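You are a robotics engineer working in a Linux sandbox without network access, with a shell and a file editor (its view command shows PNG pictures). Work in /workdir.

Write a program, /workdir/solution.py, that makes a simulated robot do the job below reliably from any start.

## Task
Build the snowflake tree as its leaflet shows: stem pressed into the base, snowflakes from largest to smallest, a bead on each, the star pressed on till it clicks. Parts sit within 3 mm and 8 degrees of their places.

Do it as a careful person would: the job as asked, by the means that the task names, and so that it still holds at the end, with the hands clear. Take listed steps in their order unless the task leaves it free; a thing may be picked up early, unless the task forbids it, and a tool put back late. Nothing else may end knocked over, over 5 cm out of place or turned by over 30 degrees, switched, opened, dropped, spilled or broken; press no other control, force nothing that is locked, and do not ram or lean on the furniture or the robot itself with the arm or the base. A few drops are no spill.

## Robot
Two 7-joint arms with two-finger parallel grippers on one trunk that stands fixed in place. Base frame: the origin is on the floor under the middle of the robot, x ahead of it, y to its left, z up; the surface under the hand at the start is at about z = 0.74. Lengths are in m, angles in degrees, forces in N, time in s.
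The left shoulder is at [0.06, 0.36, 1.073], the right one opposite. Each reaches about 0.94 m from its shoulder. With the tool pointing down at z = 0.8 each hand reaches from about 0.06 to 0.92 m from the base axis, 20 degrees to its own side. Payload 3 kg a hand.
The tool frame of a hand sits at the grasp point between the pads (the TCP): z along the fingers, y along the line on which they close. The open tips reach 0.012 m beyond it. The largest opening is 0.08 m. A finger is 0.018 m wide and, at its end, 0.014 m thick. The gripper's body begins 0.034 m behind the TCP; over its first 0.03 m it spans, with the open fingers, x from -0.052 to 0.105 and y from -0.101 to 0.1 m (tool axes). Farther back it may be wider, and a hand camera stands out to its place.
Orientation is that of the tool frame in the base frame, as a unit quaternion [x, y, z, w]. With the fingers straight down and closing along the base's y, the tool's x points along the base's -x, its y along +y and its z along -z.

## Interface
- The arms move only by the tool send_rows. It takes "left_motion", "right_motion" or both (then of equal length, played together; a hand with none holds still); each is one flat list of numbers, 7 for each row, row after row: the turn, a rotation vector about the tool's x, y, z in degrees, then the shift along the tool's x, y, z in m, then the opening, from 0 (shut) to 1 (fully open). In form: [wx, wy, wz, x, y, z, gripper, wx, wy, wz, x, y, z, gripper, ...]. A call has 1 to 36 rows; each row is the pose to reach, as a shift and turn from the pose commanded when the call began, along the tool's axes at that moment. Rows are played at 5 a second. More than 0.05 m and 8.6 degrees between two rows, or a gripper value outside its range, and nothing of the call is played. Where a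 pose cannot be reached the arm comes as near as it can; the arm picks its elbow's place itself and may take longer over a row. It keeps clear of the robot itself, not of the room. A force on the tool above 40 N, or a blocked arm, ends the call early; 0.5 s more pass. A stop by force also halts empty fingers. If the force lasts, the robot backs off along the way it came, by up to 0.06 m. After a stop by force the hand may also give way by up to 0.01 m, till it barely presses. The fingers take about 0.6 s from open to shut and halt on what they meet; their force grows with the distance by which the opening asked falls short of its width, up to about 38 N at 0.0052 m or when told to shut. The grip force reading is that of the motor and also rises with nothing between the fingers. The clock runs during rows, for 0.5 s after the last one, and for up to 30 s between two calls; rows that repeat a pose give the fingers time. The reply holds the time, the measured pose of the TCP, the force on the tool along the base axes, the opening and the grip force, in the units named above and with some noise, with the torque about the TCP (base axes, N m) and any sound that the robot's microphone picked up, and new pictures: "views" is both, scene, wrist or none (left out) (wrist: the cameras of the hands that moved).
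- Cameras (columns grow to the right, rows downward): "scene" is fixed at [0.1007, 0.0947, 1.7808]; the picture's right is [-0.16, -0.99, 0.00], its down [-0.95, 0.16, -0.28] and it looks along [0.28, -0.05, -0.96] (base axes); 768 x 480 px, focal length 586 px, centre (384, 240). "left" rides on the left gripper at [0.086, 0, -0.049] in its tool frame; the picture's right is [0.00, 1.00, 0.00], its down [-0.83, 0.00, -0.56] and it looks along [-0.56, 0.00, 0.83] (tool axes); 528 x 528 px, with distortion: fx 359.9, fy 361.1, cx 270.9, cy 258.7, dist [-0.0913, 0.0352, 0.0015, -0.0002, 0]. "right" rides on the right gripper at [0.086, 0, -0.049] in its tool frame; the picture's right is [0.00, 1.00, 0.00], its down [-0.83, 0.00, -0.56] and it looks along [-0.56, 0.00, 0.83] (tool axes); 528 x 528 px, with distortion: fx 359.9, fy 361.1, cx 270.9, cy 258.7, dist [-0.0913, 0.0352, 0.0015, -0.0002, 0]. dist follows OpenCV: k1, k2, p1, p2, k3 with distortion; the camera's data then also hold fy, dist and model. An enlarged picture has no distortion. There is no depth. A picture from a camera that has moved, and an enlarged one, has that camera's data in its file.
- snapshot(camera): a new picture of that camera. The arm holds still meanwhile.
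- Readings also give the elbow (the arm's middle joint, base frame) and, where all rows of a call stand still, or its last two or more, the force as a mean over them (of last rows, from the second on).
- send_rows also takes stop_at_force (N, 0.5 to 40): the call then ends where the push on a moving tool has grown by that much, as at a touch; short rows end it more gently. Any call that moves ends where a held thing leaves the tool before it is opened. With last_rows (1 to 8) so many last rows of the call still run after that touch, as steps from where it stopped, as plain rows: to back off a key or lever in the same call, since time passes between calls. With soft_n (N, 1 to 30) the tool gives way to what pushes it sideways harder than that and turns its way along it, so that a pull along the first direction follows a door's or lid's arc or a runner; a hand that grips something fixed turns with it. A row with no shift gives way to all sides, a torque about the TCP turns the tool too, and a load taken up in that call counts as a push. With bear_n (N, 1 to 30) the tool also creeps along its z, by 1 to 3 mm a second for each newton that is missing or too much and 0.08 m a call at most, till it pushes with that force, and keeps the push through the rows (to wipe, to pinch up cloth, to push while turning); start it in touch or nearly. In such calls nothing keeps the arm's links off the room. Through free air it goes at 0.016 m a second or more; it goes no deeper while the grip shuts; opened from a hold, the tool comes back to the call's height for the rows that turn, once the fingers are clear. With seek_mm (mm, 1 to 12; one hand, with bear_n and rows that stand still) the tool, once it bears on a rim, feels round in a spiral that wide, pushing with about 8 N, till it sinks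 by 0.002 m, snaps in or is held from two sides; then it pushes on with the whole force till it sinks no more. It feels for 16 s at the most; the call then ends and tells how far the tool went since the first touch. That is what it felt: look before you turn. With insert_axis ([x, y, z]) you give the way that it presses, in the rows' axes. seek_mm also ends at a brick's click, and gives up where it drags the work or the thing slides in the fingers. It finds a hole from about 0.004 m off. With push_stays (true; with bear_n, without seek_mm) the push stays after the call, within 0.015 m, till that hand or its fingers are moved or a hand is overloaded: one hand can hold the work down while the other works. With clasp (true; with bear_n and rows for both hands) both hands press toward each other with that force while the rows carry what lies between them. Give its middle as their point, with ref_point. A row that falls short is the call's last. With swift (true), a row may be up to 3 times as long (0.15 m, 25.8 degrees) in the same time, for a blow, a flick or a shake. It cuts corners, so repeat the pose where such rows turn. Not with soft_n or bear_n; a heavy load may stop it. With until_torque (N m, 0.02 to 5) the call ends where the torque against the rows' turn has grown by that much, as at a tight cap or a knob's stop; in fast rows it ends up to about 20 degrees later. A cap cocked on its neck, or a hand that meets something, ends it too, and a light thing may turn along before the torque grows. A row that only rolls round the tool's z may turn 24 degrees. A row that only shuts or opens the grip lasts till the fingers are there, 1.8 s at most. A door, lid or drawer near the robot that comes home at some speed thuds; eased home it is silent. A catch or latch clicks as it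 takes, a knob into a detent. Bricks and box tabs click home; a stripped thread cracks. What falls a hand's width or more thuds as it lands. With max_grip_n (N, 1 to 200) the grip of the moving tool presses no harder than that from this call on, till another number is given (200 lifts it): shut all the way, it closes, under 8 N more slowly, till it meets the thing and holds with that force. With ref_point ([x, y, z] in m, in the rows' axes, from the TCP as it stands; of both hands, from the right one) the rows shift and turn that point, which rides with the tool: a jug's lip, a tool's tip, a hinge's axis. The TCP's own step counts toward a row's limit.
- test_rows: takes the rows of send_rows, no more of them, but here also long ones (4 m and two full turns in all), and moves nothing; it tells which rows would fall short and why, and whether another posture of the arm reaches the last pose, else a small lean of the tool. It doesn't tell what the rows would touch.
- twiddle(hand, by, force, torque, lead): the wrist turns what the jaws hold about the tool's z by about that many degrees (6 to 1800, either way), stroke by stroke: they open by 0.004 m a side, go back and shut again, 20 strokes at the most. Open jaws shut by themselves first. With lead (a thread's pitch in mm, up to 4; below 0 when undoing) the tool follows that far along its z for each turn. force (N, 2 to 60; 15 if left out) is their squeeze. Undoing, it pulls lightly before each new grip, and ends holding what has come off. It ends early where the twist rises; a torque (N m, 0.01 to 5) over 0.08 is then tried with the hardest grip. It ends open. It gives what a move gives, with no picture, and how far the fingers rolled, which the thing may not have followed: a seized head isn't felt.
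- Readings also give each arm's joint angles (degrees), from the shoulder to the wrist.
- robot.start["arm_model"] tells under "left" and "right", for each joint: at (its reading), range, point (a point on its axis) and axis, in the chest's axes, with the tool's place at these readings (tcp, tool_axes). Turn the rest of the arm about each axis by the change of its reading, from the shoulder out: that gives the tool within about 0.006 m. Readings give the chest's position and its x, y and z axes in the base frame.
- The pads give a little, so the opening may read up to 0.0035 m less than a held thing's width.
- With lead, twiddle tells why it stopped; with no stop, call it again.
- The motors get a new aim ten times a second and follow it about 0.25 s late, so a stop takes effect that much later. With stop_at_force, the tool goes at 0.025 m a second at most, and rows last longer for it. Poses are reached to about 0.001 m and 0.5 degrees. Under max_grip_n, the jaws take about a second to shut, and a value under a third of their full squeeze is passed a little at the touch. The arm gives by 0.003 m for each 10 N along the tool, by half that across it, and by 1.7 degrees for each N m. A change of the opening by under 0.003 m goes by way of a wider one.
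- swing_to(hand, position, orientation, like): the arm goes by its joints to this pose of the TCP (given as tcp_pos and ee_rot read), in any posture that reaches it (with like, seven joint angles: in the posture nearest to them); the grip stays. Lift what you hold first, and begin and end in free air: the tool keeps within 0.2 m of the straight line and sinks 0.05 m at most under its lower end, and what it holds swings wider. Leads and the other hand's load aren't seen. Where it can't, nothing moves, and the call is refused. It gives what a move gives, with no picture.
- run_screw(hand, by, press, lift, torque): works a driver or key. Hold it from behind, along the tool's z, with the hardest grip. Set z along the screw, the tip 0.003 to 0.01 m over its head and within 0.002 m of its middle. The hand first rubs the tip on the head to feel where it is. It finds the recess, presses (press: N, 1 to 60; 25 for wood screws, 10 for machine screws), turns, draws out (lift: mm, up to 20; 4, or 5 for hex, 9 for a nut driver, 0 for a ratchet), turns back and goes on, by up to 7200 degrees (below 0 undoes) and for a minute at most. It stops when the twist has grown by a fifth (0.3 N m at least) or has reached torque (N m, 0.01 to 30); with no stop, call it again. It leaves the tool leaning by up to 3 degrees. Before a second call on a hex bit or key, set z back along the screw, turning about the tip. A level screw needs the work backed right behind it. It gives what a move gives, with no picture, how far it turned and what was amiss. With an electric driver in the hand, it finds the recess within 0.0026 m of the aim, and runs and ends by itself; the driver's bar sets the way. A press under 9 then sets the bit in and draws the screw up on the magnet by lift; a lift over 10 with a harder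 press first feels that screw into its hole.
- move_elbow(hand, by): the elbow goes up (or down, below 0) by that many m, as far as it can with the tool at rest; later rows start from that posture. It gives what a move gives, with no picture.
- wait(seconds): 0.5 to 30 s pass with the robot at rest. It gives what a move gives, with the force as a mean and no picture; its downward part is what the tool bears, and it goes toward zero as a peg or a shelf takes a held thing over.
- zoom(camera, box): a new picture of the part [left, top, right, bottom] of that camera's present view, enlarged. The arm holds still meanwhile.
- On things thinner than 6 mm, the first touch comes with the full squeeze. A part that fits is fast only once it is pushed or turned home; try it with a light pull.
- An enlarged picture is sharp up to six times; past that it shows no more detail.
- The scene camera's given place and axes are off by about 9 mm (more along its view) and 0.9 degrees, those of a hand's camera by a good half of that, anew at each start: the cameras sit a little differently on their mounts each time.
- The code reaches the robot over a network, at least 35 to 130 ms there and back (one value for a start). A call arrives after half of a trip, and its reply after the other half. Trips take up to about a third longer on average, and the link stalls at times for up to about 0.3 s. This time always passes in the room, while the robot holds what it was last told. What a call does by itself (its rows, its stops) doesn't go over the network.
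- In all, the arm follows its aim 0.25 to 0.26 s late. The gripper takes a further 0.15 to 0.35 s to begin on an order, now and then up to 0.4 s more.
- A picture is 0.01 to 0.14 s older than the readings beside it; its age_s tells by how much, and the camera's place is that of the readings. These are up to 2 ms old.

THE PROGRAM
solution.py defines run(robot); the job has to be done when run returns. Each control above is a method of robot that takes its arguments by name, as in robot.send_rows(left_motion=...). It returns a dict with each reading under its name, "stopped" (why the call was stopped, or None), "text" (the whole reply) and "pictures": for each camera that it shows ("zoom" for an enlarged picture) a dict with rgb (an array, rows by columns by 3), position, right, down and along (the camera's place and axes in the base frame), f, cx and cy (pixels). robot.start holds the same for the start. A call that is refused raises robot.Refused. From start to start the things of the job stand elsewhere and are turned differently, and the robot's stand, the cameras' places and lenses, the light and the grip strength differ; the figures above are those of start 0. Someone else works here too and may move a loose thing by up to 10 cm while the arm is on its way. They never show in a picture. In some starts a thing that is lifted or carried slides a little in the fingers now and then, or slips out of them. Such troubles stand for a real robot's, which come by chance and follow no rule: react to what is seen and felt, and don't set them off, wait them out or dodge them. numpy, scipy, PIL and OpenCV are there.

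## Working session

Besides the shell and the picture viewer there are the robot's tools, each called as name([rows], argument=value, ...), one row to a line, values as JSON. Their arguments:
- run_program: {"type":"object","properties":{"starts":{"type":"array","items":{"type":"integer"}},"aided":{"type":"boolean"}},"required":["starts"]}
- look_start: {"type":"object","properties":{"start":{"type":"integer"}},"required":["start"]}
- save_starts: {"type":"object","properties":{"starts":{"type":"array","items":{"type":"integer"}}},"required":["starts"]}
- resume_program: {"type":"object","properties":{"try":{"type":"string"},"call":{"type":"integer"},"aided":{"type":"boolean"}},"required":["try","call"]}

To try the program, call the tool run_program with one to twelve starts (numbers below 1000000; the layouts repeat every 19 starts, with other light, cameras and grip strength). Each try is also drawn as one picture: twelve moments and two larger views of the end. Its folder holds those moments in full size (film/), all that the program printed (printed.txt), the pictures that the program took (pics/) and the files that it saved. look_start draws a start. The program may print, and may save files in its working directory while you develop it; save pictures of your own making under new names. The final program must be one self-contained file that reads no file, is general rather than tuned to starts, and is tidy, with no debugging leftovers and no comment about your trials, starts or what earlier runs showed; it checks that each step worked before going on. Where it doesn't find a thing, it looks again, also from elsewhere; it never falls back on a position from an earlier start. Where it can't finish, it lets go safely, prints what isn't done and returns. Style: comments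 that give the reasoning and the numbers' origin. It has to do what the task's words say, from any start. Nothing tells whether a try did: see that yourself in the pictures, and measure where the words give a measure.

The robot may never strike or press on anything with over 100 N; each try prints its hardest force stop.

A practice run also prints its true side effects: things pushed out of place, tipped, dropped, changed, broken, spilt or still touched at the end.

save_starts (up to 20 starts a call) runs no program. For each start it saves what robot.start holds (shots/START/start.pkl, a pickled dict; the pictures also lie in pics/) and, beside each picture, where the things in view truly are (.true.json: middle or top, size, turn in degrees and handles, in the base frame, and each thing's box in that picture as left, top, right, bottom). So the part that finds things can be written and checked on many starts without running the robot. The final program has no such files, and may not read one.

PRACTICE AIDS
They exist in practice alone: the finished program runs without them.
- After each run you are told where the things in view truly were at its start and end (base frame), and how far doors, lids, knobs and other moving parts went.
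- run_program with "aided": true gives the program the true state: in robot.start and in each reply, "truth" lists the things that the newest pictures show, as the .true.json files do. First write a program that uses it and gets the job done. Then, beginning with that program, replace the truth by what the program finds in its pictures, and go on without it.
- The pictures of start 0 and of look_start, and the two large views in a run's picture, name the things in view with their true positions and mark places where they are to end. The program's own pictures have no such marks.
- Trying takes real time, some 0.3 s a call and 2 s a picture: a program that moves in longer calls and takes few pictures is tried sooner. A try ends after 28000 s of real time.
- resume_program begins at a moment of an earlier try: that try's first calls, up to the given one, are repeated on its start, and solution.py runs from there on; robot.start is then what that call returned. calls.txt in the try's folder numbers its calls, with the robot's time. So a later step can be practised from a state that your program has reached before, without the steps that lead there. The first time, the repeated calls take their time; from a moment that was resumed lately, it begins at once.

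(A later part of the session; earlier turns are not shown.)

```bash
cd /workdir; sed -n 1,270p dev/p8_job.py
```

```text
# ------------------------------------------------------------------ the job

TRIES = 10
GRIP_FORCE = {"flake": 25, "bead": 15, "stem": 200, "star": 200}  # 200 is no limit: these two are pressed


def seat_of(shape, level=0):
    """A part's place in the tree's frame. The collar is 24 mm high, a flake 4 mm and a bead 15 mm.

    The leaflet's view from above has the green flakes' tips and the star along the mat, and the white
    flakes' tips between the green ones.
    """
    height = {"stem": 0.0, "flake": 0.026 + 0.019 * level, "bead": 0.0355 + 0.019 * level, "star": 0.193}[shape.kind]
    return pose(turn_about("z", 90 if shape.colour in ("green", "gold") else 0), UP * height)


def askew(shape, seat):
    """How far a flake or the star is turned from the way that the leaflet shows."""
    return wrapped(bearing(seat[:3, 0]) - bearing(seat_of(shape)[:3, 0]), shape.step) if shape.step else 0.0


def entry_of(shape, level=0):
    """How far over its seat a part is when it just meets the base or the stem's tip."""
    return -STEM.bottom if shape is STEM else STEM.top - seat_of(shape, level)[2, 3] - shape.bottom


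STEPS = ([("stem", STEM, 0)] + [(f"{shape.kind} {level + 1}", shape, level) for level, flake in enumerate(FLAKES)
                                for shape in (flake, BEAD)] + [("star", STAR, 0)])
FINISHED_TREE = alone(BASE) + [(shape, seat_of(shape, level)) for _, shape, level in STEPS[:-1]]


class Builder(Scout):
    """Handles the parts, and sets right what goes wrong with them."""

    def __init__(self, robot):
        super().__init__(robot)
        self.troubles = Mishap, robot.Refused
        self.plan = None  # the one under way
        self.failed = []  # those that ended in a mishap
        self.handy = []  # beads that can wait where they lie
        self.home = None  # where the tree belongs while it is moved aside

    @property
    def steps_left(self):
        return STEPS[max(len(self.world.built) - 1, 0):]

    @property
    def clicked(self):
        return bool(self.sounds) and self.sounds[-1] != "pop"

    # ---- taking and carrying

    def choose(self, parts, target):
        """A plan for the nearest of these parts that can be set down quietly, else for any; or None."""
        loud = None
        for part in sorted(parts, key=lambda part: apart(part.place[:3, 3], target.seat[:3, 3])):
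            for plan in plans(self.arms, part, self.world.heights(part), target, self.failed)[:8]:
                if self.reaches(plan.arm, shifted(plan.hand, UP * 0.06), plan.hand,
                                shifted(plan.end, UP * (target.most_fall + 0.03)), shifted(plan.end, UP * plan.fall)):
                    if plan.fall < QUIET_FALL + 0.005:
                        return plan
                    loud = loud or plan
                    break
        return loud

    def grip(self, plan):
        """Shut the fingers on the part. False if it has shifted so far that the grip has to be chosen anew."""
        self.plan = plan
        part, arm, hand, shape = plan.part, plan.arm, plan.hand, plan.part.shape
        placing = np.linalg.inv(hand) @ part.place
        above = UP * max(0.04, apply(part.place, shape.corners)[:, 2].max() + 0.027 - hand[2, 3])
        self.go(arm, hand, above[2])
        arm.set_fingers(plan.width + SLACK)
        shift, turn = self.inspect(arm, part)
        if shift > 0.003 or turn > 12:
            return False
        if shape is BEAD:
            hand = shifted(hand, part.place[:3, 3] - apply(hand, placing[:3, 3]))
        else:
            hand = part.place @ np.linalg.inv(placing)
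        arm.settle(shifted(hand, above))
        # Slowly where a finger could meet the mat or the table, which do not give.
        touched = arm.feel_to(shifted(hand, UP * 0.015), 0.004) or arm.leant or arm.feel_to(hand, 0.0012)
        if arm.leant or touched and arm.hand[2, 3] > hand[2, 3] + 0.003:
            raise Mishap("the hand met something on the way down")
        arm.settle(pose(hand[:3, :3], [*hand[:2, 3], np.clip(arm.hand[2, 3], hand[2, 3], hand[2, 3] + 0.001)]))
        if not self.is_still_there(arm, part):
            arm.line(shifted(arm.hand, above))
            self.failed.append(plan)
            return False
        tips = apply(hand, finger_skin(round(arm.gap * 1000)))[:, 2].min()
        if shape is not BEAD and tips < self.world.level_at(hand[:3, 3]) + TIP_ROOM + 0.001:
            # A thin part that lies on the ground needs every millimetre of the pads: feel for the ground.
            arm.feel_to(shifted(hand, -UP * 2 * TIP_ROOM), 0.0007)
            arm.line(shifted(arm.hand, UP * 0.0005))
        arm.set_fingers(0.0, GRIP_FORCE[shape.kind])
        least = BEAD.top - BEAD.bottom if shape is BEAD else plan.width
        if not least - 0.0045 < arm.gap < plan.width + 0.003:  # the pads give by up to 3.5 mm
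            raise Mishap(f"the fingers closed to {arm.gap * 1000:.0f} mm, not on its {plan.width * 1000:.0f} mm")
        arm.load = Load(part, np.linalg.inv(arm.hand) @ part.place, arm.gap, arm.hand)
        if shape.kind != "flake":  # closing draws the part into the middle between the pads
            arm.load.placing[1, 3] -= arm.load.placing[1, 3] if shape is BEAD else arm.load.held_point[1]
        if shape is BEAD and arm.gap < least + 0.001:  # by its flat ends
            arm.load.placing[:3, :3] = turn_about("x", 90)
        self.world.forget(part)
        return True

    def pick(self, plan):
        """Grip the part and lift it off its post. False if the grip has to be chosen anew."""
        if not self.grip(plan):
            return False
        arm = plan.arm
        if arm.line(shifted(arm.hand, UP * 0.025), 0.005, stop_at_force=12):
            arm.line(arm.load.taken_at, 0.005, stop_at_force=12)
            arm.set_fingers(plan.width + SLACK)
            raise Mishap("it does not come free")
        return True

    def show_star(self, arm):
        """The hand's own camera sees only the star's edge, so turn its face to the parked camera for a look."""
        straight = arm.hand
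        face = bearing((straight @ arm.load.placing)[:3, 1])
        away = wrapped(bearing(self.other(arm).hand[:3, 3] - straight[:3, 3]) - face, 180)
        turned = pose(turn_about("z", away - np.clip(away, -35, 35)) @ straight[:3, :3], straight[:3, 3])
        if arm.strain(turned) < np.inf:
            arm.line(turned)
        points = framing(STAR, arm.hand @ arm.load.placing)
        self.inspect_load(arm, [self.watch(arm, points), arm.look(points)])
        arm.line(straight)

    def bring(self, arm, target_of, entry, at_tree=True):
        """Hold the load true over its seat, 4 mm above where it starts to engage (`entry` over the seat).

        Returns the hand pose that seats it and how far above that the hand has to stop.
        """
        load = arm.load

        def aim(**costs):
            _, hand, fall = target_of().best_hand(arm, load.shape, load.placing, load.gap + 0.001, arm.hand, **costs)
            if hand is None:
                raise Mishap("it lies in the fingers so that it cannot be seated")
            return hand, fall

        def look(below):
            points = framing(load.shape, arm.hand @ load.placing)
            if load.shape is STEM:  # its foot matters, and the base's hole
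                points = points[STEM.corners[:, 2] < 0.03]
            points = np.vstack([points, points - UP * below])
            views = [arm.look(points)]
            if load.shape is STAR or arm.hand[2, 2] > -0.6:  # the hand's own camera then sees too little
                views.append(self.watch(arm, points))
            self.inspect_load(arm, views)
            return views

        for _ in range(3):
            hand, fall = aim()
            self.go(arm, shifted(hand, UP * fall), entry + 0.018 - fall)
            if load.shape is STAR and abs(load.placing[1, 1]) > 0.7:
                self.show_star(arm)
            views = look(0.03)
            if not at_tree or self.inspect_tree(views):
                break
            arm.line(shifted(arm.hand, UP * 0.03))
            self.find_tree_again()
        else:
            raise Mishap("the tree cannot be made out under it")
        for _ in range(6):
            hand, fall = aim(cost_per_degree=1)  # now that it is there, the hand keeps its heading if it can
            shift, turn = difference(arm.hand @ load.placing, shifted(hand, UP * (entry + 0.004)) @ load.placing)
            if shift < 0.0012 and turn < (4 if load.shape is BEAD else 2):
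                return hand, fall
            if turn > 5:  # a large turn swings the part down, so it is made higher up
                arm.line(shifted(hand, UP * (entry + 0.018)))
            arm.settle(shifted(hand, UP * (entry + 0.004)), 0.0006)
            look(0.01)
        raise Mishap("it does not stay put in the fingers")

    def let_go(self, arm, above):
        """Open, and draw the hand straight up to that height."""
        hooks = arm.load and arm.load.shape is STAR and arm.hand[2, 2] > -0.98
        arm.set_fingers(min(arm.gap + SLACK, FULL_OPENING))
        if hooks:  # a leaning finger may lie under one of the star's points, so it goes back the way it points
            arm.line(arm.hand @ pose(place=-UP * 0.04), 0.008)
        arm.line(shifted(arm.hand, UP * max(above - arm.hand[2, 3], 0.0)), 0.015)

    # ---- putting parts on the tree

    def tree_target(self, shape, level=0):
        """The seat, moved under the stem's tip as that sways."""
        world = self.world
        # A threaded part may be let go once it is 15 mm down the stem.
        most_fall = 0.002 if shape in (STEM, STAR) else entry_of(shape, level) - 0.015
        return Target(shifted(world.tree @ seat_of(shape, level), world.sway), world.heights(), most_fall)

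    def thread(self, arm, level):
        """Thread the load on the stem, take it down as far as the hand can go and let go."""
        world, load, shape = self.world, arm.load, arm.load.shape
        entry = entry_of(shape, level)
        for _ in range(4):
            hand, fall = self.bring(arm, lambda: self.tree_target(shape, level), entry)
            # On the tip it would tilt in the fingers under less force than can be felt, so look as well.
            stopped = arm.line(shifted(hand, UP * (entry - 0.010)), 0.002, stop_at_force=TOUCH)
            shift, turn = self.inspect_load(arm, [arm.look(framing(shape, arm.hand @ load.placing))])
            if not stopped and shift < 0.003 and turn < (12 if shape is BEAD else 5):
                break
            arm.line(shifted(arm.hand, UP * 0.025), 0.005)
        else:
            raise Mishap("it does not go onto the stem")
        # The way down ends on the upright, which also sets a swaying stem straight.
        arm.feel_to(shifted(hand, UP * max(fall, 0.001) - world.sway), 0.004)
        self.let_go(arm, world.tree[2, 3] + STEM.top + 0.045)

    def press(self, arm, height):
        """The click comes at 8 to 15 N. The arm gives 3 mm for each 10 N, so it aims well under the seat's height."""
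        for force in (16, 24, 32):
            if not self.clicked:
                arm.line(shifted(arm.hand, UP * (height - 0.012 - arm.hand[2, 3])), 0.0007, stop_at_force=force)

    def press_home(self, arm):
        """Press the stem into the base, or the star onto the stem, till it clicks."""
        shape = arm.load.shape
        entry = entry_of(shape)
        for _ in range(4):
            hand, _ = self.bring(arm, lambda: self.tree_target(shape), entry)
            arm.line(shifted(hand, UP * 0.002), 0.001, stop_at_force=TOUCH + 1)
            if arm.hand[2, 3] - hand[2, 3] > entry - 0.005:  # on the rim: feel round for the hole
                arm.send([arm.hand] * 5, bear_n=8, seek_mm=3, insert_axis=(-UP @ arm.hand[:3, :3]).tolist())
            if arm.hand[2, 3] - hand[2, 3] < entry - 0.005:
                self.press(arm, hand[2, 3])
            if self.clicked:
                break
            arm.line(shifted(hand, UP * (entry + 0.018)), 0.004)
        else:
            raise Mishap("it does not click home")
        self.let_go_upright(arm)

    def let_go_upright(self, arm, turn=0.0):
        """Bring the held stem or star over the base's hole, turn it by so much, and let go."""
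        world, load = self.world, arm.load
        held = apply(arm.hand, load.held_point)
        upright = pose(turn_about("z", turn), [*world.tree[:2, 3], held[2]]) @ shifted(arm.hand, -held)
        arm.line(upright, 0.001, stop_at_force=8)
        world.sway = np.zeros(3)
        self.let_go(arm, (world.tree @ seat_of(load.shape))[2, 3] + load.shape.top + 0.045)

    def check_seat(self, views):
        """Look for the next part on the tree. True if it is there: then it counts as built, or as loose if amiss."""
        world, (name, shape, level) = self.world, self.steps_left[0]
        seat = seat_of(shape, level)
        place, quality = fit(alone(bare_stem(0.024) if shape is STEM else shape), world.swayed_tree @ seat, views,
                             [3, 3, 8, 1.5, 1.5, 4], spins(10, 20, 30) if shape.step else (), reach=0.006)
        found = np.linalg.inv(world.swayed_tree @ seat) @ place
        if quality < GOOD_FIT or apart(found[:3, 3], (0, 0)) > 0.005 or found[2, 3] < -0.006:
            return False
        # A part in its seat measures up to 2.5 mm and 3 degrees off.
        if self.clicked if shape in (STEM, STAR) else found[2, 3] < 0.005 and angle_between(found[:3, 2], UP) < 6:
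            world.built.append((shape, seat @ pose(turn_about("z", bearing(found[:3, 0]) if shape.step else 0))))
        else:
            print(f"{name}: it is on the tree, but not in its seat")
            world.loose.append(Part(self.plan.part.name, shape, place))
        return True

    def put_on(self):
        """One try at putting the next part on the tree."""
        world, (name, shape, level) = self.world, self.steps_left[0]
        if all(part.shape is not shape for part in world.loose):
            self.sweep()
        parts = [part for part in world.loose if part.shape is shape]
        if not parts:
            raise GiveUp(f"{name} is not found")
```

```bash
cd /workdir; sed -n 270,530p dev/p8_job.py
```

```text
            raise GiveUp(f"{name} is not found")
        if shape.kind == "flake" and any(self.set_aside([cover]) for cover in world.lying_on(parts[0])):
            return
        plan = self.choose(parts, self.tree_target(shape, level))
        if plan is None:
            if not (self.set_aside(parts) or self.move_tree_off(parts)):
                print(f"{name}: no hand gets at it as it seems to lie")
                self.find_again(parts[0], self.arms[0])
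        elif self.pick(plan):
            arm = plan.arm
            self.sounds.clear()
            if shape in (STEM, STAR):
                self.press_home(arm)
            else:
                self.thread(arm, level)
            points = np.vstack([framing(shape, world.tree @ seat_of(shape, level)),
                                apply(world.tree, ring(0.01, STEM.top))])
            views = [arm.look(points)] + ([self.watch(arm, points)] if shape is STAR else [])
            if not self.check_seat(views):
                raise Mishap("it is not seen in its seat")
            if shape is not STAR:
                self.inspect_tree(views)

    # ---- the finishing touches

    def straighten(self):
        """Take the tree by its star and stand it upright, with the star fast and facing as the leaflet shows."""
        seat = self.world.built[-1][1]
        plan = self.choose([Part("tree", STAR, self.world.swayed_tree @ seat)], self.tree_target(STAR))
        if plan and self.grip(plan):
            self.press(plan.arm, plan.arm.hand[2, 3])
            self.let_go_upright(plan.arm, -askew(STAR, seat))

    def turn_flake(self, shape, seat):
        """Take a tip of a flake on the tree between the fingers, as in a fork, and lead it round to its place."""
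        place, room = self.world.swayed_tree @ seat, widened(self.world.heights(built=alone(BASE)), 0.01)
        width = 0.29 * shape.radius  # of the diamond, which begins at 0.66 of the radius
        # Leaning by 45 degrees, with their leading corner level with the flake, the fingers pass the flakes
        # above and below it with 4 mm to spare. At the lowest one, 40 degrees keep the camera off the posts.
        corner, back = pose(place=[0.009, 0, -0.012]), pose(place=-UP * 0.05)
        ways = [(lean, arm, pose(hand_turn(tip, -lean), towards(tip) * (0.66 * shape.radius + 0.003)) @ corner)
                for lean in (45, 40) for arm in self.arms for tip in range(0, 360, 60)]
        for _, arm, fork in sorted(ways, key=lambda way: (-way[0], way[1].strain(place @ way[2]))):
            arc = [place @ pose(turn_about("z", turn)) @ fork for turn in np.linspace(0, -askew(shape, seat), 12)]
            if all(arm.strain(hand) < 5 and arm.rise_needed(hand, room, 0.03) < 0 for hand in arc) \
                    and self.reaches(arm, arc[0] @ back, arc[0], arc[-1]):
                self.go(arm, arc[0] @ back)
                arm.set_fingers(width + 0.007)
                arm.settle(arc[0] @ pose(place=-UP * 0.025))
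                if not arm.feel_to(arc[0], 0.002):
                    arm.settle(arc[0])
                    arm.set_fingers(width + 0.001)  # squeezing the diamond's wedge would push the tree away
                    arm.send(arc + arc[-1:], stop_at_force=TOUCH + 2)
                    arm.set_fingers(width + 0.007)
                arm.line(arm.hand @ back, 0.005)
                return
        raise GiveUp("no hand gets at a flake that has been knocked round")

    def true_up(self):
        """One round of checking the finished tree and setting it right. True if nothing was amiss.

        The job allows 3 mm and 8 degrees, of which a third is left for the errors of measuring. The stem's
        play in the base alone is 3 mm at the star, and a part that falls on the tree may turn a flake.
        """
        world = self.world
        try:
            self.inspect_finished()
        except Mishap:
            self.find_tree_again()
            return False
        turned = [(shape, seat) for shape, seat in world.built if abs(askew(shape, seat)) > 5.3]
        if np.linalg.norm(world.sway) > 0.0016 or not self.clicked or turned and turned[-1][0] is STAR:
            self.straighten()
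        elif turned:
            self.turn_flake(*turned[0])  # those above it may turn along, so the lowest comes first
        else:
            return True
        return False

    # ---- moving parts about, and setting mishaps right

    def free_seat(self, shape, side):
        """A place on the mat with room for the flat part and the fingers, before the tree and toward that side."""
        world = self.world
        turn, lift = rests(shape)[-1][:2]
        room = world.room_on_mat(world.heights() + within(world.tree[:3, 3], 0.1))
        handy = world.tree[:2, 3] + [-0.11, 0.1 * np.sign(side[1] - world.tree[1, 3])]
        costs = np.linalg.norm(CELL_PLACES - handy, axis=-1) + 20 * np.maximum(shape.radius + 0.025 - room, 0)
        return pose(turn, [*CELL_PLACES.reshape(-1, 2)[np.argmin(costs)], world.mat[2, 3] + lift])

    def aside_target(self, part):
        """A bead that is tipped by less than 44 degrees drops onto its flat end, and a tipped star onto its face."""
        seat, heights = self.free_seat(part.shape, part.place[:3, 3]), self.world.heights(part)
        if part.shape is not STAR:
            return Target(seat, heights, 0.008, (0, 20, 35, 90) if part.shape is BEAD else (0,))

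        def cost_from(place):
            found = plans(self.arms, Part(part.name, STAR, place), heights, self.tree_target(STAR))
            return found[0].cost if found else np.inf

        # A hand has to lean far over a lying star's top to seat it, so it matters which way that points.
        seats = [pose(turn_about("z", turn) @ seat[:3, :3], seat[:3, 3]) for turn in range(0, 360, 30)]
        return Target(min(seats, key=cost_from), heights, 0.04, (0, 30, 60))

    def set_aside(self, parts):
        """Move one of these parts to where it is easier to bring to the tree. False if no hand gets at any."""
        target = self.aside_target(parts[0])
        plan = None if parts[0].shape is STEM else self.choose(parts, target)  # a stem is no easier elsewhere
        if plan and self.pick(plan):
            hand, fall = self.bring(plan.arm, lambda: target, target.most_fall, at_tree=False)
            plan.arm.feel_to(shifted(hand, UP * max(fall - TIP_ROOM, 0.0005)), 0.0012)
            self.let_go(plan.arm, plan.arm.hand[2, 3] + 0.05)
            self.find_again(plan.part, plan.arm)
        return plan is not None

    def move_tree(self, spot):
        """Lift the tree by its stem or star, and set it down there. False if no hand can."""
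        world = self.world
        shape = STEM if self.steps_left else STAR
        top = Part("tree", shape, world.swayed_tree @ seat_of(shape))
        way = (spot - world.tree[:3, 3]) * [1, 1, 0]
        plan = self.choose([top], Target(shifted(top.place, way), world.heights(built=[]), 0.002))
        if plan and self.grip(plan):
            arm, taken_at = plan.arm, plan.arm.hand
            for offset in (0 * way, way):  # it may hang aslant, and must not drag its rim over the mat
                arm.line(shifted(taken_at, offset + UP * 0.018), 0.003, stop_at_force=10)
            arm.line(shifted(arm.hand, UP * (taken_at - arm.hand)[2, 3]), 0.002, stop_at_force=6)
            world.tree[:2, 3] += (arm.hand - taken_at)[:2, 3]
            self.let_go(arm, top.place[2, 3] + shape.top + 0.045)
            self.find_tree_again()
        return plan is not None

    def move_tree_off(self, parts):
        """Make room for hand and forearm at a part that has fallen close to the tree. False if that is no help."""
        world, start = self.world, self.world.tree[:3, 3].copy()
        part = min(parts, key=lambda part: apart(part.place[:3, 3], start))
        if len(world.built) < 2 or apart(part.place[:3, 3], start) < 0.01:
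            return False
        room = world.room_on_mat(world.heights(part, built=[]))
        needed = min(FLAKES[0].radius + 0.005, room[cell_of(start)] - CELL)
        target = self.aside_target(part)
        ways = [towards(way) * distance for distance in (0.06, 0.11) for way in range(0, 360, 30)]
        for way in sorted(ways, key=lambda way: -apart(start + way, part.place[:3, 3])):
            moved = [(shape, shifted(seat, way @ world.tree[:3, :3])) for shape, seat in world.built]
            if (room[cell_of(np.linspace(start, start + way, 20))].min() >= needed
                    and plans(self.arms, part, world.heights(part, moved), target)):
                self.home = start if self.home is None else self.home
                if self.move_tree(start + way):
                    return True
        return False

    def make_room(self):
        """Move the beads that could not be reached once the whole tree stands beside them."""
        world = self.world
        for _ in range(TRIES):
            target = self.tree_target(BEAD, len(FLAKES) - 1)
            beads = [part for part in world.loose if part.shape is BEAD and part not in self.handy]
            boxed_in = [part for part in beads
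                        if not plans(self.arms, part, world.heights(part, FINISHED_TREE), target)]
            self.handy += [part for part in beads if part not in boxed_in]
            if not boxed_in:
                return
            with self.mending():
                if not self.set_aside(boxed_in):  # their turn may come while the tree is low
                    self.handy += boxed_in

    def put_down(self, arm):
        """Lower the load as it was taken and let go: stem and star onto their holders, the others onto the mat."""
        load, hand = arm.load, arm.load.taken_at
        if load.shape not in (STEM, STAR):
            hand = shifted(hand, (self.free_seat(load.shape, hand[:3, 3]) - hand @ load.placing)[:3, 3])
        self.go(arm, hand, 0.04)
        arm.feel_to(hand, 0.002)

    def free_hand(self, arm):
        """Leave the hand empty and 5 cm over what it worked on."""
        for _ in range(2):
            if arm.load and arm.load.name != "tree":
                with contextlib.suppress(*self.troubles):
                    self.put_down(arm)
                    break
        self.let_go(arm, arm.hand[2, 3] + 0.05)

    @contextlib.contextmanager
    def mending(self):
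        """After a mishap in the block, free the hand and find the part again."""
        self.plan = None
        try:
            yield
        except self.troubles as trouble:
            print(f"{self.plan.part.name if self.plan else 'between grips'}: {trouble}")
            if self.plan:
                self.failed.append(self.plan)
                self.free_hand(self.plan.arm)
                with contextlib.suppress(*self.troubles):
                    self.find_again(self.plan.part, self.plan.arm)

    def find_again(self, part, arm):
        """Look round where the part lay or left the hand, which may be on the tree, and then everywhere."""
        world = self.world
        if part.name == "tree":
            self.find_tree_again()
            return
        spot = part.place[:3, 3] if part in world.loose else arm.hand[:3, 3]
        self.lose(part)
        views = self.look_round(spot, 0.30)
        if part.shape is self.steps_left[0][1] and apart(spot, world.tree[:3, 3]) < 0.1 and self.check_seat(views):
            self.unfound.pop()
        else:
            self.miss_knocked(views, spot)
            self.search(views, within(spot, 0.2))
            self.sweep()

    def build(self):
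        self.survey()
        for step in STEPS:
            for _ in range(TRIES):
                if step in self.steps_left:
                    self.make_room()
                    with self.mending():
                        self.put_on()
            if step in self.steps_left:
                raise GiveUp(f"{step[0]} would not go on")
            for _ in range(3):
                if self.home is not None and apart(self.home, self.world.tree[:3, 3]) > 0.002:
                    with self.mending():
                        self.move_tree(self.home)
            self.home = None
        for _ in range(2 * TRIES):
            with self.mending():
                if self.true_up():
                    return
        raise GiveUp("the finished tree could not be set true")

    def stand_back(self):
        """Leave both hands empty and clear of the work."""
        for arm in sorted(self.arms, key=lambda arm: arm in self.parked):
            with contextlib.suppress(*self.troubles):
                if arm.load:
                    self.free_hand(arm)
                self.park(arm)


def run(robot):
    builder = Builder(robot)
    try:
        builder.build()
        print("The tree is built.")
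    except Exception as reason:  # whatever stops the job, it is reported and the hands are left safe
        left = ", ".join(name for name, _, _ in builder.steps_left) or "the last check"
        print(f"Stopped, because {reason}. Not done: {left}.")
    finally:
        builder.stand_back()
```

```bash
cd /workdir; cat dev/p7_scout.py | sed -n 1,140p; cat dev/build.sh; cat dev/exp.py | head -40; ls runs | tail -15; ls runs/028_start335; cat runs/028_start335/printed.txt; tail -40 runs/028_start335/calls.txt
```

```text
# ------------------------------------------------------------------ looking

# Each hand's views for calibration and survey: aim from the mat's middle (y toward the hand's side), distance,
# heading and lean. Steep and slanting views from opposite sides tell the mat's height from the camera's
# seat; no heading is along the grid, whose thin lines drop out along rows of pixels.
SURVEY = [((0.0, 0.14), 0.40, 200, 25), ((0.0, 0.16), 0.44, 240, -5), ((0.03, 0.16), 0.44, 155, -5),
          ((0.0, 0.08), 0.44, 110, -5), ((0.0, 0.20), 0.38, 65, 34), ((0.02, 0.10), 0.37, 20, 34)]


def framing(shape, place):
    """Points that an enlarged picture has to hold to show the part with a margin."""
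    return apply(place, shape.corners * 1.15)


class Scout:
    """Both arms and what they know of the table. One arm works at a time, and the other is parked."""

    def __init__(self, robot):
        readings = dict(robot.start)
        self.sounds = []  # of catches that took or came loose since the last part was picked up
        self.arms = [Arm(robot, side, readings, self.sounds) for side in ("left", "right")]
        self.world = World()
        self.parked = set()
        self.unfound = []  # names and shapes of the parts whose place is not known

    def other(self, arm):
        return self.arms[arm is self.arms[0]]

    def nearer(self, spot):
        """The nearer arm, unless only the other has an empty hand."""
        return min(self.arms, key=lambda arm: (arm.load is not None, apart(arm.shoulder, spot)))

    def viewpoint(self, arm, aim, distance, heading, lean):
        """The hand pose that has `aim` in the middle of the picture, moved toward easy reach if need be."""
        hand = pose(hand_turn(heading, lean))
        camera = hand @ arm.mount
        hand = shifted(hand, aim - distance * camera[:3, 2] - camera[:3, 3])
        easy = unit((arm.shoulder + [0.45, 0, 0] - hand[:3, 3]) * [1, 1, 0])
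        return min((shifted(hand, easy * moved) for moved in np.arange(0, 0.25, 0.02)),
                   key=lambda moved: max(arm.strain(moved), 5))

    def view_from(self, arm, aim, distance, heading, lean):
        """A list of the one view taken from there, or an empty one if the hand cannot get there."""
        hand = self.viewpoint(arm, aim, distance, heading, lean)
        if self.world.mat is not None:
            room = widened(self.world.heights(), 0.02)
            hand = shifted(hand, UP * max(0.0, arm.rise_needed(hand, room, arm.gap) + 0.03))
        if arm.strain(hand) > 5 or not self.reaches(arm, hand):
            return []
        self.go(arm, hand)
        return [arm.look()]

    def park(self, arm):
        """Out of the other hand's way, with the camera looking at the tree's top from the side."""
        if arm not in self.parked:
            aim = np.array([0.6, 0, 0.95]) if self.world.tree is None else self.world.tree[:3, 3] + UP * 0.15
            sight = aim - (arm.shoulder + [0.33, 0.15 * arm.sign, 0.02])
            lean = angle_between(unit(sight), -UP) - 34  # the camera looks 34 degrees off the fingers
            arm.travel(self.viewpoint(arm, aim, np.linalg.norm(sight), bearing(-sight), -lean), self.world.heights())
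            if arm.wound_up and not arm.load:
                arm.unwind()
            self.parked.add(arm)

    def call_up(self, arm):
        """Park the other arm, and this one too if it has to be unwound."""
        self.park(self.other(arm))
        if arm.wound_up and not arm.load:
            self.park(arm)

    def reaches(self, arm, *poses):
        self.call_up(arm)
        return arm.reaches(*poses)

    def go(self, arm, hand, above=0.0):
        """Go to that height above a pose, with the forearm so placed that the hand can go on down to it."""
        self.call_up(arm)
        self.parked.discard(arm)
        arm.travel(shifted(hand, UP * above), self.world.heights(), above)

    def survey(self):
        """Find the mat, calibrate both cameras on it, map the ground and find the parts."""
        world, views = self.world, []
        height = TABLE_GUESS + MAT_THICKNESS
        for ahead, aside in ((0.58, 0.15), (0.45, 0.3), (0.72, 0.2), (0.6, 0.0)):
            for arm in self.arms:
                for view in self.view_from(arm, np.array([ahead, aside * arm.sign, height]), 0.52, 180, 15):
                    view.learn_cast()
                    views.append(view)
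            mat = find_mat(views, height) if views else None
            if mat is not None:
                break
        else:
            raise GiveUp("the mat was not found")
        results = []
        for arm in reversed(self.arms):
            own = []
            for turn in (0, 12):  # a second round, turned a little, if the grid does not fit
                for (ahead, aside), distance, heading, lean in SURVEY:
                    own += self.view_from(arm, apply(mat, [ahead, aside * arm.sign, 0]), distance,
                                          (heading + turn) * arm.sign, lean)
                *result, share = calibrate(own[::-1] if turn else own, arm.lens)
                if share > 0.7:
                    break
            else:
                raise GiveUp(f"the {arm.side} camera could not be calibrated")
            arm.lens.doubt = 0.0008
            results.append(result)
            views += own
        height, turn = np.mean(results, axis=0)
        mat = pose(turn_about("z", wrapped(turn, 90)), [*mat[:2, 3], height])
        for reach in (0.02, 0.005):  # it was first seen through uncalibrated cameras
            mat = world.mat = fit(alone(MAT), mat, views, [0.01, 0.01, 0.1, 20, 20, 0.01], reach=reach)[0]
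        world.ground = map_ground(views, world.mat)
        self.unfound = ([("base", BASE), ("stem", STEM), ("star", STAR)] + [("bead", BEAD)] * 7
                        + [(f"flake {level + 1}", flake) for level, flake in enumerate(FLAKES)])
        self.find_in(views, world.on_mat(CELL_PLACES, 0.15))
        self.sweep()
        if self.unfound:
            raise GiveUp("these were not found: " + ", ".join(name for name, _ in self.unfound))
        for part in world.loose:
            world.note_fixture(part)

    def find_in(self, views, area, support=0.0):
        """Look for the unfound parts in these views, within an area of the map."""
        world = self.world
        for name, shape in dict.fromkeys(self.unfound if views else ()):
            free = area & (world.ground < world.mat[2, 3] + 0.03)
            for part in world.loose:
                if part.shape.colour == shape.colour:
                    free &= ~within(part.place[:3, 3], 0.015)
            if world.tree is not None:
                free &= ~within(world.tree[:3, 3], 0.012)
            wanted = self.unfound.count((name, shape))
            for place in find_all(shape, views, world, free, wanted, support) if free.any() else ():
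                self.unfound.remove((name, shape))
                if shape is BASE:
                    world.tree = pose(world.mat[:3, :3], [*place[:2, 3], world.mat[2, 3] - BASE.bottom])
                    world.built = alone(BASE)
                else:
                    world.loose.append(Part(name, shape, place))
#!/bin/bash
cd /workdir
cat dev/head.py dev/p[1-9]_*.py > solution.py
[ "$1" = final ] || cat dev/debug.py >> solution.py
[ "$1" = exp ] && cat dev/exp.py >> solution.py
python -c "import ast;ast.parse(open('/workdir/solution.py').read())" && wc -l solution.py

# ======================= FAULT EXPERIMENTS (not in the final file)
CHANCE = {'stem': .4, 'star': .5, 'flake': .25, 'bead': .2}
_F = {'rng': None, 'cut': None, 'open_from': None, 'done': set()}
_rows = Arm.rows
def _r(self, poses):
    r = _rows(self, poses)
    if _F['open_from'] is not None:
        m = r[self.side + '_motion']
        for i in range(_F['open_from'], len(poses)): m[7*i+6] = min((self.gap + .014)/.08, 1)
    return r
Arm.rows = _r
_send = Arm.send
def _s(self, poses, **k):
    if _F['cut'] is None or not self.load: return _send(self, poses, **k)
    n = int(_F['cut']*len(poses)); _F['cut'] = None
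    poses = (poses + [poses[-1]]*5)[:n+4]; head, tail = poses[:-8], poses[-8:]
    if head: _send(self, head)
    load, self.load = self.load, None
    _F['open_from'] = max(len(tail)-5, 0); _send(self, tail); _F['open_from'] = None
    _say('FAULT drop at', self.hand[:3,3])
    self.opening = self.gap; _send(self, [self.hand]*3); self.opening = 0; self.load = load
    return _send(self, [self.hand]*8)
Arm.send = _s
_bring = Builder.bring
def _br(self, arm, target_of, entry, at_tree=True):
    if _F['rng'] is None: _F['rng'] = np.random.default_rng(int(arm.robot.start['pictures']['left']['rgb'].sum()))
    name = self.steps_left[0][0]
    if at_tree and name not in _F['done']:
        _F['done'].add(name)
        if _F['rng'].random() < CHANCE[arm.load.shape.kind]: _F['cut'] = _F['rng'].random()
    return _bring(self, arm, target_of, entry, at_tree)
Builder.bring = _br
_true_up = Builder.true_up
def _tu(self):
    global askew
    if 'knock' not in _F['done']:
        _F['done'].add('knock'); self.inspect_finished(); real = askew
        for k in _F['rng'].choice(7, 2, replace=False):
            angle = _F['rng'].choice([-1, 1])*_F['rng'].uniform(8, 28); askew = lambda shape, seat: angle
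026_start120
026_start123
027_start209
027_start211
027_start213
027_start214
027_start216
027_start217
028_start333
028_start335
028_start336
028_start337
028_start338
028_start339
029_start335
calls.txt
film.png
printed.txt
solution.py
bead: the left hand did not get to where it was sent (stopped in row 4 (left hand): the force on the tool passed its limit at 52 N (the readings are from after the stop); the commanded pose is now the measured one)
bead: the left hand did not get to where it was sent (stopped in row 4 (left hand): the force on the tool passed its limit at 46 N (the readings are from after the stop); the commanded pose is now the measured one)
bead: the left hand did not get to where it was sent (stopped in row 4 (left hand): the force on the tool passed its limit at 44 N (the readings are from after the stop); the commanded pose is now the measured one)
bead: the left hand did not get to where it was sent (stopped in row 4 (left hand): the force on the tool passed its limit at 40 N (the readings are from after the stop); the commanded pose is now the measured one)
bead: the left hand did not get to where it was sent (stopped in row 4 (left hand): the force on the tool passed its limit at 40 N (the readings are from after the stop); the commanded pose is now the measured one)
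bead: it is not where it was seen
bead: the left hand did not get to where it was sent (stopped in row 4 (left hand): the force on the tool passed its limit at 40 N (the readings are from after the stop); the commanded pose is now the measured one)
bead: the left hand did not get to where it was sent (stopped in row 4 (left hand): the force on the tool passed its limit at 40 N (the readings are from after the stop); the commanded pose is now the measured one)
bead: the left hand did not get to where it was sent (stopped in row 4 (left hand): the force on the tool passed its limit at 40 N (the readings are from after the stop); the commanded pose is now the measured one)
bead: the left hand did not get to where it was sent (stopped in row 4 (left hand): the force on the tool passed its limit at 40 N (the readings are from after the stop); the commanded pose is now the measured one)
Stopped, because bead 7 would not go on. Not done: bead 7, star.
599 1042.4 s send_rows
600 1044.0 s send_rows
601 1044.1 s test_rows
602 1049.0 s send_rows
603 1050.9 s send_rows
604 1051.0 s snapshot
605 1051.1 s test_rows
606 1054.6 s send_rows
607 1054.6 s snapshot
608 1054.8 s test_rows
609 1058.5 s send_rows
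610 1058.5 s snapshot
611 1058.7 s test_rows
612 1062.4 s send_rows
613 1063.4 s send_rows
614 1063.4 s snapshot
615 1073.6 s test_rows
616 1078.5 s send_rows
617 1083.1 s send_rows
618 1084.2 s send_rows
619 1085.4 s send_rows
620 1086.9 s send_rows
621 1088.4 s send_rows
622 1088.5 s test_rows
623 1089.7 s move_elbow
624 1092.5 s send_rows
625 1092.5 s snapshot
626 1092.7 s test_rows
627 1096.1 s send_rows
628 1097.1 s send_rows
629 1097.1 s snapshot
630 1097.3 s test_rows
631 1101.0 s send_rows
632 1101.0 s snapshot
633 1101.2 s test_rows
634 1104.8 s send_rows
635 1105.8 s send_rows
636 1105.8 s snapshot
637 1111.2 s send_rows
638 1113.0 s send_rows
```

```bash
cd /workdir; ls -la runs/029_start335 | head -30; tail -30 runs/029_start335/log.txt 2>/dev/null; ps aux | head -30; sed -n 140,310p dev/p7_scout.py
```

```text
total 1620
drwxr-xr-x   2 agent agent    4096 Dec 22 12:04 .
drwxr-xr-x 104 agent agent    4096 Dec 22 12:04 ..
-rw-r--r--   1 agent agent    9955 Jan  1  1970 calls.txt
-rw-r--r--   1 agent agent 1627509 Jan  1  1970 film.png
-rw-r--r--   1 agent agent     806 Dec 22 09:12 printed.txt
-rw-r--r--   1 agent agent     178 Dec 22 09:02 solution.py
USER       PID %CPU %MEM    VSZ   RSS TTY      STAT START   TIME COMMAND
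root         1  5.0  0.3  63284 12876 ?        S<Ll 11:59   0:20 /process_api --firecracker-init --addr 0.0.0.0:2024 --max-ws-buffer-size 32768 --block-local-connections --log-vsock-port 5002 --control-vsock-port 5001 --listen-vsock-port 2024 --tcp-readiness-only --auth-required
root         2  0.0  0.0      0     0 ?        S    11:59   0:00 [kthreadd]
root         3  0.0  0.0      0     0 ?        S    11:59   0:00 [pool_workqueue_release]
root         4  0.0  0.0      0     0 ?        I<   11:59   0:00 [kworker/R-rcu_gp]
root         5  0.0  0.0      0     0 ?        I<   11:59   0:00 [kworker/R-sync_wq]
root         6  0.0  0.0      0     0 ?        I<   11:59   0:00 [kworker/R-kvfree_rcu_reclaim]
root         7  0.0  0.0      0     0 ?        I<   11:59   0:00 [kworker/R-slub_flushwq]
root         8  0.0  0.0      0     0 ?        I<   11:59   0:00 [kworker/R-netns]
root         9  0.0  0.0      0     0 ?        I    11:59   0:00 [kworker/0:0-cgroup_pidlist_destroy]
root        10  0.0  0.0      0     0 ?        I<   11:59   0:00 [kworker/0:0H-kblockd]
root        11  0.0  0.0      0     0 ?        I    11:59   0:00 [kworker/0:1-virtio_vsock]
root        12  0.0  0.0      0     0 ?        I    11:59   0:00 [kworker/u8:0-ext4-rsv-conversion]
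root        13  0.0  0.0      0     0 ?        I<   11:59   0:00 [kworker/R-mm_percpu_wq]
root        14  0.0  0.0      0     0 ?        S    11:59   0:00 [ksoftirqd/0]
root        15  0.0  0.0      0     0 ?        I    11:59   0:00 [rcu_preempt]
root        16  0.0  0.0      0     0 ?        S    11:59   0:00 [rcu_exp_par_gp_kthread_worker/0]
root        17  0.0  0.0      0     0 ?        S    11:59   0:00 [rcu_exp_gp_kthread_worker]
root        18  0.0  0.0      0     0 ?        S    11:59   0:00 [migration/0]
root        19  0.0  0.0      0     0 ?        I<   11:59   0:00 [kworker/R-vmap_drain]
root        20  0.0  0.0      0     0 ?        I<   11:59   0:00 [kworker/R-vmap_drain_helpers]
root        21  0.0  0.0      0     0 ?        S    11:59   0:00 [cpuhp/0]
root        22  0.0  0.0      0     0 ?        S    11:59   0:00 [cpuhp/1]
root        23  0.0  0.0      0     0 ?        S    11:59   0:00 [migration/1]
root        24  0.0  0.0      0     0 ?        S    11:59   0:00 [ksoftirqd/1]
root        25  0.3  0.0      0     0 ?        I    11:59   0:01 [kworker/1:0-events]
root        26  0.0  0.0      0     0 ?        I<   11:59   0:00 [kworker/1:0H-kblockd]
root        27  0.0  0.0      0     0 ?        S    11:59   0:00 [kdevtmpfs]
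root        28  0.0  0.0      0     0 ?        I<   11:59   0:00 [kworker/R-inet_frag_wq]
root        29  0.0  0.0      0     0 ?        I    11:59   0:00 [rcu_tasks_kthread]
                    world.loose.append(Part(name, shape, place))

    def look_round(self, spot, distance):
        """Views of a spot from up to four sides."""
        arm = self.nearer(spot)
        aim = np.array([spot[0], spot[1], self.world.mat[2, 3]])
        return [view for heading, lean in ((230, 10), (160, 10), (90, 15), (30, 34))
                for view in self.view_from(arm, aim, distance, heading * arm.sign, lean)]

    def miss_knocked(self, views, spot):
        """A part that falls may knock others away: those near the spot that are not in their places are unfound."""
        world = self.world
        for part in world.loose:
            if apart(part.place[:3, 3], spot) < 0.12:
                heights = world.blinds(part)
                clear = [view for view in views if view.shows(view.project(part.place[:3, 3]))
                         and in_sight(apply(part.place, part.shape.corners), view.eye, heights).mean() > 0.7]
                place, quality = fit(alone(part.shape), part.place, clear, [3, 3, 5, 2, 2, 1], heights=heights)
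                if clear and (quality < GOOD_FIT or difference(place, part.place)[0] > 0.004):
                    self.lose(part)

    def lose(self, part):
        self.world.forget(part)
        self.unfound.append((part.name, part.shape))

    def search(self, views, area):
        """Look for the unfound parts on the ground, and then on top of other things."""
        self.find_in(views, area)
        world = self.world
        tops = np.where(world.ground < world.mat[2, 3] + 0.03, world.heights() - world.mat[2, 3], 0)
        for support in np.arange(0.015, STEM.top, 0.015):
            that_high = widened((abs(tops - support) < 0.01).astype(np.uint8), 0.02) > 0
            self.find_in(views, area & that_high, support)

    def sweep(self):
        """Look for the unfound parts over the whole mat and the table round it."""
        for ahead, aside in ((0, 0.2), (0, -0.2), (0.15, 0), (-0.12, 0), (0, 0.45), (0, -0.45)):
            if self.unfound:
                spot = apply(self.world.mat, [ahead, aside, 0])
                self.search(self.look_round(spot, 0.40), within(spot, 0.32))

    def find_tree_again(self):
        """The base lies loose, so someone may have moved it, with all that is on it."""
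        world = self.world
        top, seat = self.tree_top()[-1]
        area = within(world.tree[:3, 3], 0.13)
        known = world.fixtures.copy()
        world.fixtures[within(world.tree[:3, 3], 0.16)] = world.tree[2, 3] + STEM.top  # it may be anywhere in there
        try:
            views = self.look_round(world.tree[:3, 3], 0.38)
        finally:
            world.fixtures = known
        support = 0.0 if top is BASE else seat[2, 3] - BASE.bottom - 0.008
        fits = [fit(self.tree_top(), pose(world.tree[:3, :3], [*seed[:2, 3], world.tree[2, 3]]), views,
                    [0.01, 0.01, 8, 5, 5, 0.3], spins(10, 20, 30) if top.step else ())
                for seed in sightings(top, views, world, area, 4, support)]
        place, quality = max(fits, key=lambda entry: entry[1], default=(None, 0.0))
        if quality < FAINT_FIT:
            raise Mishap("the tree is not found again")
        turn = turn_about("z", bearing(place[:3, 0]) - bearing(world.tree[:3, 0]))
        world.built = [(shape, pose(turn) @ seat if shape.step else seat) for shape, seat in world.built]
        world.tree[:2, 3], world.sway = place[:2, 3], np.zeros(3)

    def look_at(self, arm, part):
        """A list of one enlarged view of a loose part, or an empty one if other things hide two thirds of it."""
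        in_view = in_sight(apply(part.place, part.shape.corners), arm.eye_at(arm.hand), self.world.blinds(part))
        return [arm.look(framing(part.shape, part.place))] if in_view.mean() > 0.33 else []

    def refit(self, part, place, views, turn, shift, reach):
        """Fit a loose part to one view, which tells little about height and tilt, or a shift along a lying stem."""
        along = 0.4 if part.shape is STEM and place[2, 2] < 0.9 else shift
        pivot = pose(turn_about("z", bearing(place[:3, 2])), place[:3, 3])
        return fit(alone(part.shape), place, views, [1, 1, turn, along, shift, 0.3], (), pivot, reach,
                   self.world.blinds(part))

    def inspect(self, arm, part):
        """Refine the part's place from where the hand is; returns how far it was off (m, degrees)."""
        world, shape, before = self.world, part.shape, part.place
        place, views = before, self.look_at(arm, part)
        if views and shape is BEAD:  # the way its axis points is plain only from near by
            place, _ = fit(alone(shape), place, views, [8, 8, 8, 5, 5, 1.5], tilts(20, 45, 70, 90),
                           reach=0.008, heights=world.blinds(part))
            place = world.grounded(shape, world.rested(shape, shape.upright(place)), views[0].eye)
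        if views:
            place, quality = self.refit(part, place, views, 8, 5, 0.008)
            if quality < GOOD_FIT:
                raise Mishap("it is not where it was seen")
            part.place = world.rested(shape, shape.like(before, place))
        return difference(before, part.place)

    def is_still_there(self, arm, part):
        """A last look with the fingers round the part, where it is shaded and may be half hidden."""
        views = self.look_at(arm, part)
        place, quality = self.refit(part, part.place, views, 3, 2, 0.005)
        return not views or (quality > FAINT_FIT and difference(place, part.place)[0] < 0.0035)

    def watch(self, arm, points):
        """The parked camera's view of what this arm is doing."""
        view = self.other(arm).look(points)
        arm.hide_in(view, HAND_BOXES)
        return view

    def inspect_load(self, arm, views):
        """Refine how the part lies in the fingers; returns how far it was off (m, degrees)."""
        load, shape = arm.load, arm.load.shape
        guess = arm.hand @ load.placing
        # It turns most easily about the line between the pads. Each step of the search moves its far end by 8 mm.
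        pivot = pose(arm.hand[:3, :3], guess[:3, 3] if shape is BEAD else apply(arm.hand, UP * PAD_MIDDLE))
        lever = np.linalg.norm(apply(guess, shape.corners) - pivot[:3, 3], axis=1).max()
        step = min(11.0, np.degrees(0.008 / lever))
        turns = [np.multiply(axis, way * step) for axis in ((0, 1, 0), (0, 2, 0), (1, 0, 0), (0, 0, 1), (0, 3, 0))
                 for way in (1, -1)]
        along_pads, reach = (1.5, 0.006) if shape is BEAD else (2.5, 0.008)
        place, quality = fit(STEM_OVER_BASE if shape is STEM else alone(shape), guess, views,
                             [4, 8, 4, along_pads, 1, 1.5], turns, pivot, reach)
        if quality < GOOD_FIT:
            raise Mishap("it cannot be made out in the fingers")
        load.placing = np.linalg.inv(arm.hand) @ shape.like(guess, place)
        hide(shape.pieces, place, views)
        return difference(guess, arm.hand @ load.placing)

    def tree_top(self):
        """What shows of the tree from above: the star or the stem's free end, and the last flake or the base."""
        built = self.world.built
        widest = [entry for entry in built if entry[0].kind in ("base", "flake")][-1]
        if len(built) == 1 or built[-1][0] is STAR:
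            return [widest] if len(built) == 1 else [built[-1], widest]
        return alone(bare_stem(max([0.024] + [seat[2, 3] + shape.top for shape, seat in built[2:]]))) + [widest]

    def inspect_tree(self, views):
        """Refine where the empty base stands, or later how the stem sways. False if the tree is not there."""
        world = self.world
        empty = len(world.built) == 1
        place, quality = fit(self.tree_top(), world.swayed_tree, views,
                             [0.01, 0.01, 0.01, 3, 3, 0.3] if empty else [0.5, 0.5, 0.1, 0.5, 0.5, 0.8])
        if quality < (GOOD_FIT if empty else FAINT_FIT):
            return False
        if empty:
            world.tree[:2, 3] = place[:2, 3]
        else:
            world.sway = (apply(place, UP * STEM.top) - world.tree[:3, 3]) * [1, 1, 0]
        return True

    def inspect_finished(self):
        """Measure how the finished tree leans and how star and flakes are turned; each hides some of the next."""
        world = self.world
        arm, ahead = self.nearer(world.tree[:3, 3]), bearing(world.tree[:3, 0])
        # From above the lean shows best, and from 45 degrees the lower flakes.
        views = [view for height, distance, heading, lean in ((0.19, 0.22, 180, 15), (0.09, 0.28, 205, -11))
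                 for view in self.view_from(arm, apply(world.tree, UP * height), distance,
                                            ahead + heading * arm.sign, lean)]
        views.append(self.watch(arm, np.vstack([framing(shape, world.tree @ seat) for shape, seat in world.built[2:]])))
        for index, (shape, seat) in reversed(list(enumerate(world.built))[2:]):
            place = world.swayed_tree @ seat
            if shape.step:
                place, quality = fit(alone(shape), place, views, [1, 1, 8, *[3 if shape is STAR else 1.5] * 2, 1.5],
                                     spins(10, 20, 30))
                if quality < (GOOD_FIT if shape is STAR else FAINT_FIT):
                    raise Mishap(f"a {shape.kind} is not seen on the finished tree")
                world.built[index] = shape, pose(turn_about("z", bearing(place[:3, 0]) - ahead), seat[:3, 3])
            if shape is STAR:
                world.sway = (place - world.tree)[:3, 3] * [1, 1, 0] * STEM.top / seat[2, 3]
            hide(shape.pieces, place, views, 1)
```

```bash
cd /workdir; cat runs/029_start335/solution.py; cat runs/029_start335/printed.txt; tail -12 runs/029_start335/calls.txt; wc -l runs/029_start335/calls.txt runs/028_start335/calls.txt
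```

```text
def run(robot):
    print(robot.start["text"][:1500])
    robot.snapshot(camera="scene")
    robot.zoom(camera="scene", box=[0, 100, 300, 340])
    robot.snapshot(camera="left")
time: 799.4
left_tcp_pos: [0.6188, 0.4535, 0.7881]
left_ee_rot: [0.791, 0.595, 0.094, -0.109]
left_wrist_force: [0.2, -0.2, -0.1]
left_moment: [-0.01, 0.01, -0.02]
left_finger_gap: 0.0569
left_gripper_force: 0.1
left_joint angles: [-2.1, 31.0, -6.0, 122.9, -30.9, 26.2, -85.4]
left_elbow: [0.2937, 0.3761, 1.3034]
right_tcp_pos: [0.4224, -0.4178, 1.1692]
right_ee_rot: [-0.545, 0.764, 0.2, 0.28]
right_wrist_force: [-0.2, -0.5, 0.2]
right_moment: [0.02, -0.02, 0.03]
right_finger_gap: 0.0433
right_gripper_force: 0.0
right_joint angles: [3.1, -39.0, -25.3, 143.2, 25.9, 73.3, -96.0]
right_elbow: [-0.0802, -0.4022, 1.3622]
left joints allow a turn about the tool's z of: [140.0, -260.0]
chest position: [0.0002, -0.0001, 1.073]
chest axes: [[1.0, 0.0001, -0.0001], [-0.0001, 1.0, 0.0], [0.0001, 0.0, 1.0]]
466 779.8 s send_rows
467 779.8 s snapshot
468 780.0 s test_rows
469 783.7 s send_rows
470 784.6 s send_rows
471 784.7 s snapshot
472 794.8 s test_rows
473 798.1 s send_rows
474 799.4 s send_rows
475 799.5 s snapshot
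476 799.5 s zoom
477 799.6 s snapshot
  477 runs/029_start335/calls.txt
  638 runs/028_start335/calls.txt
 1115 total
```

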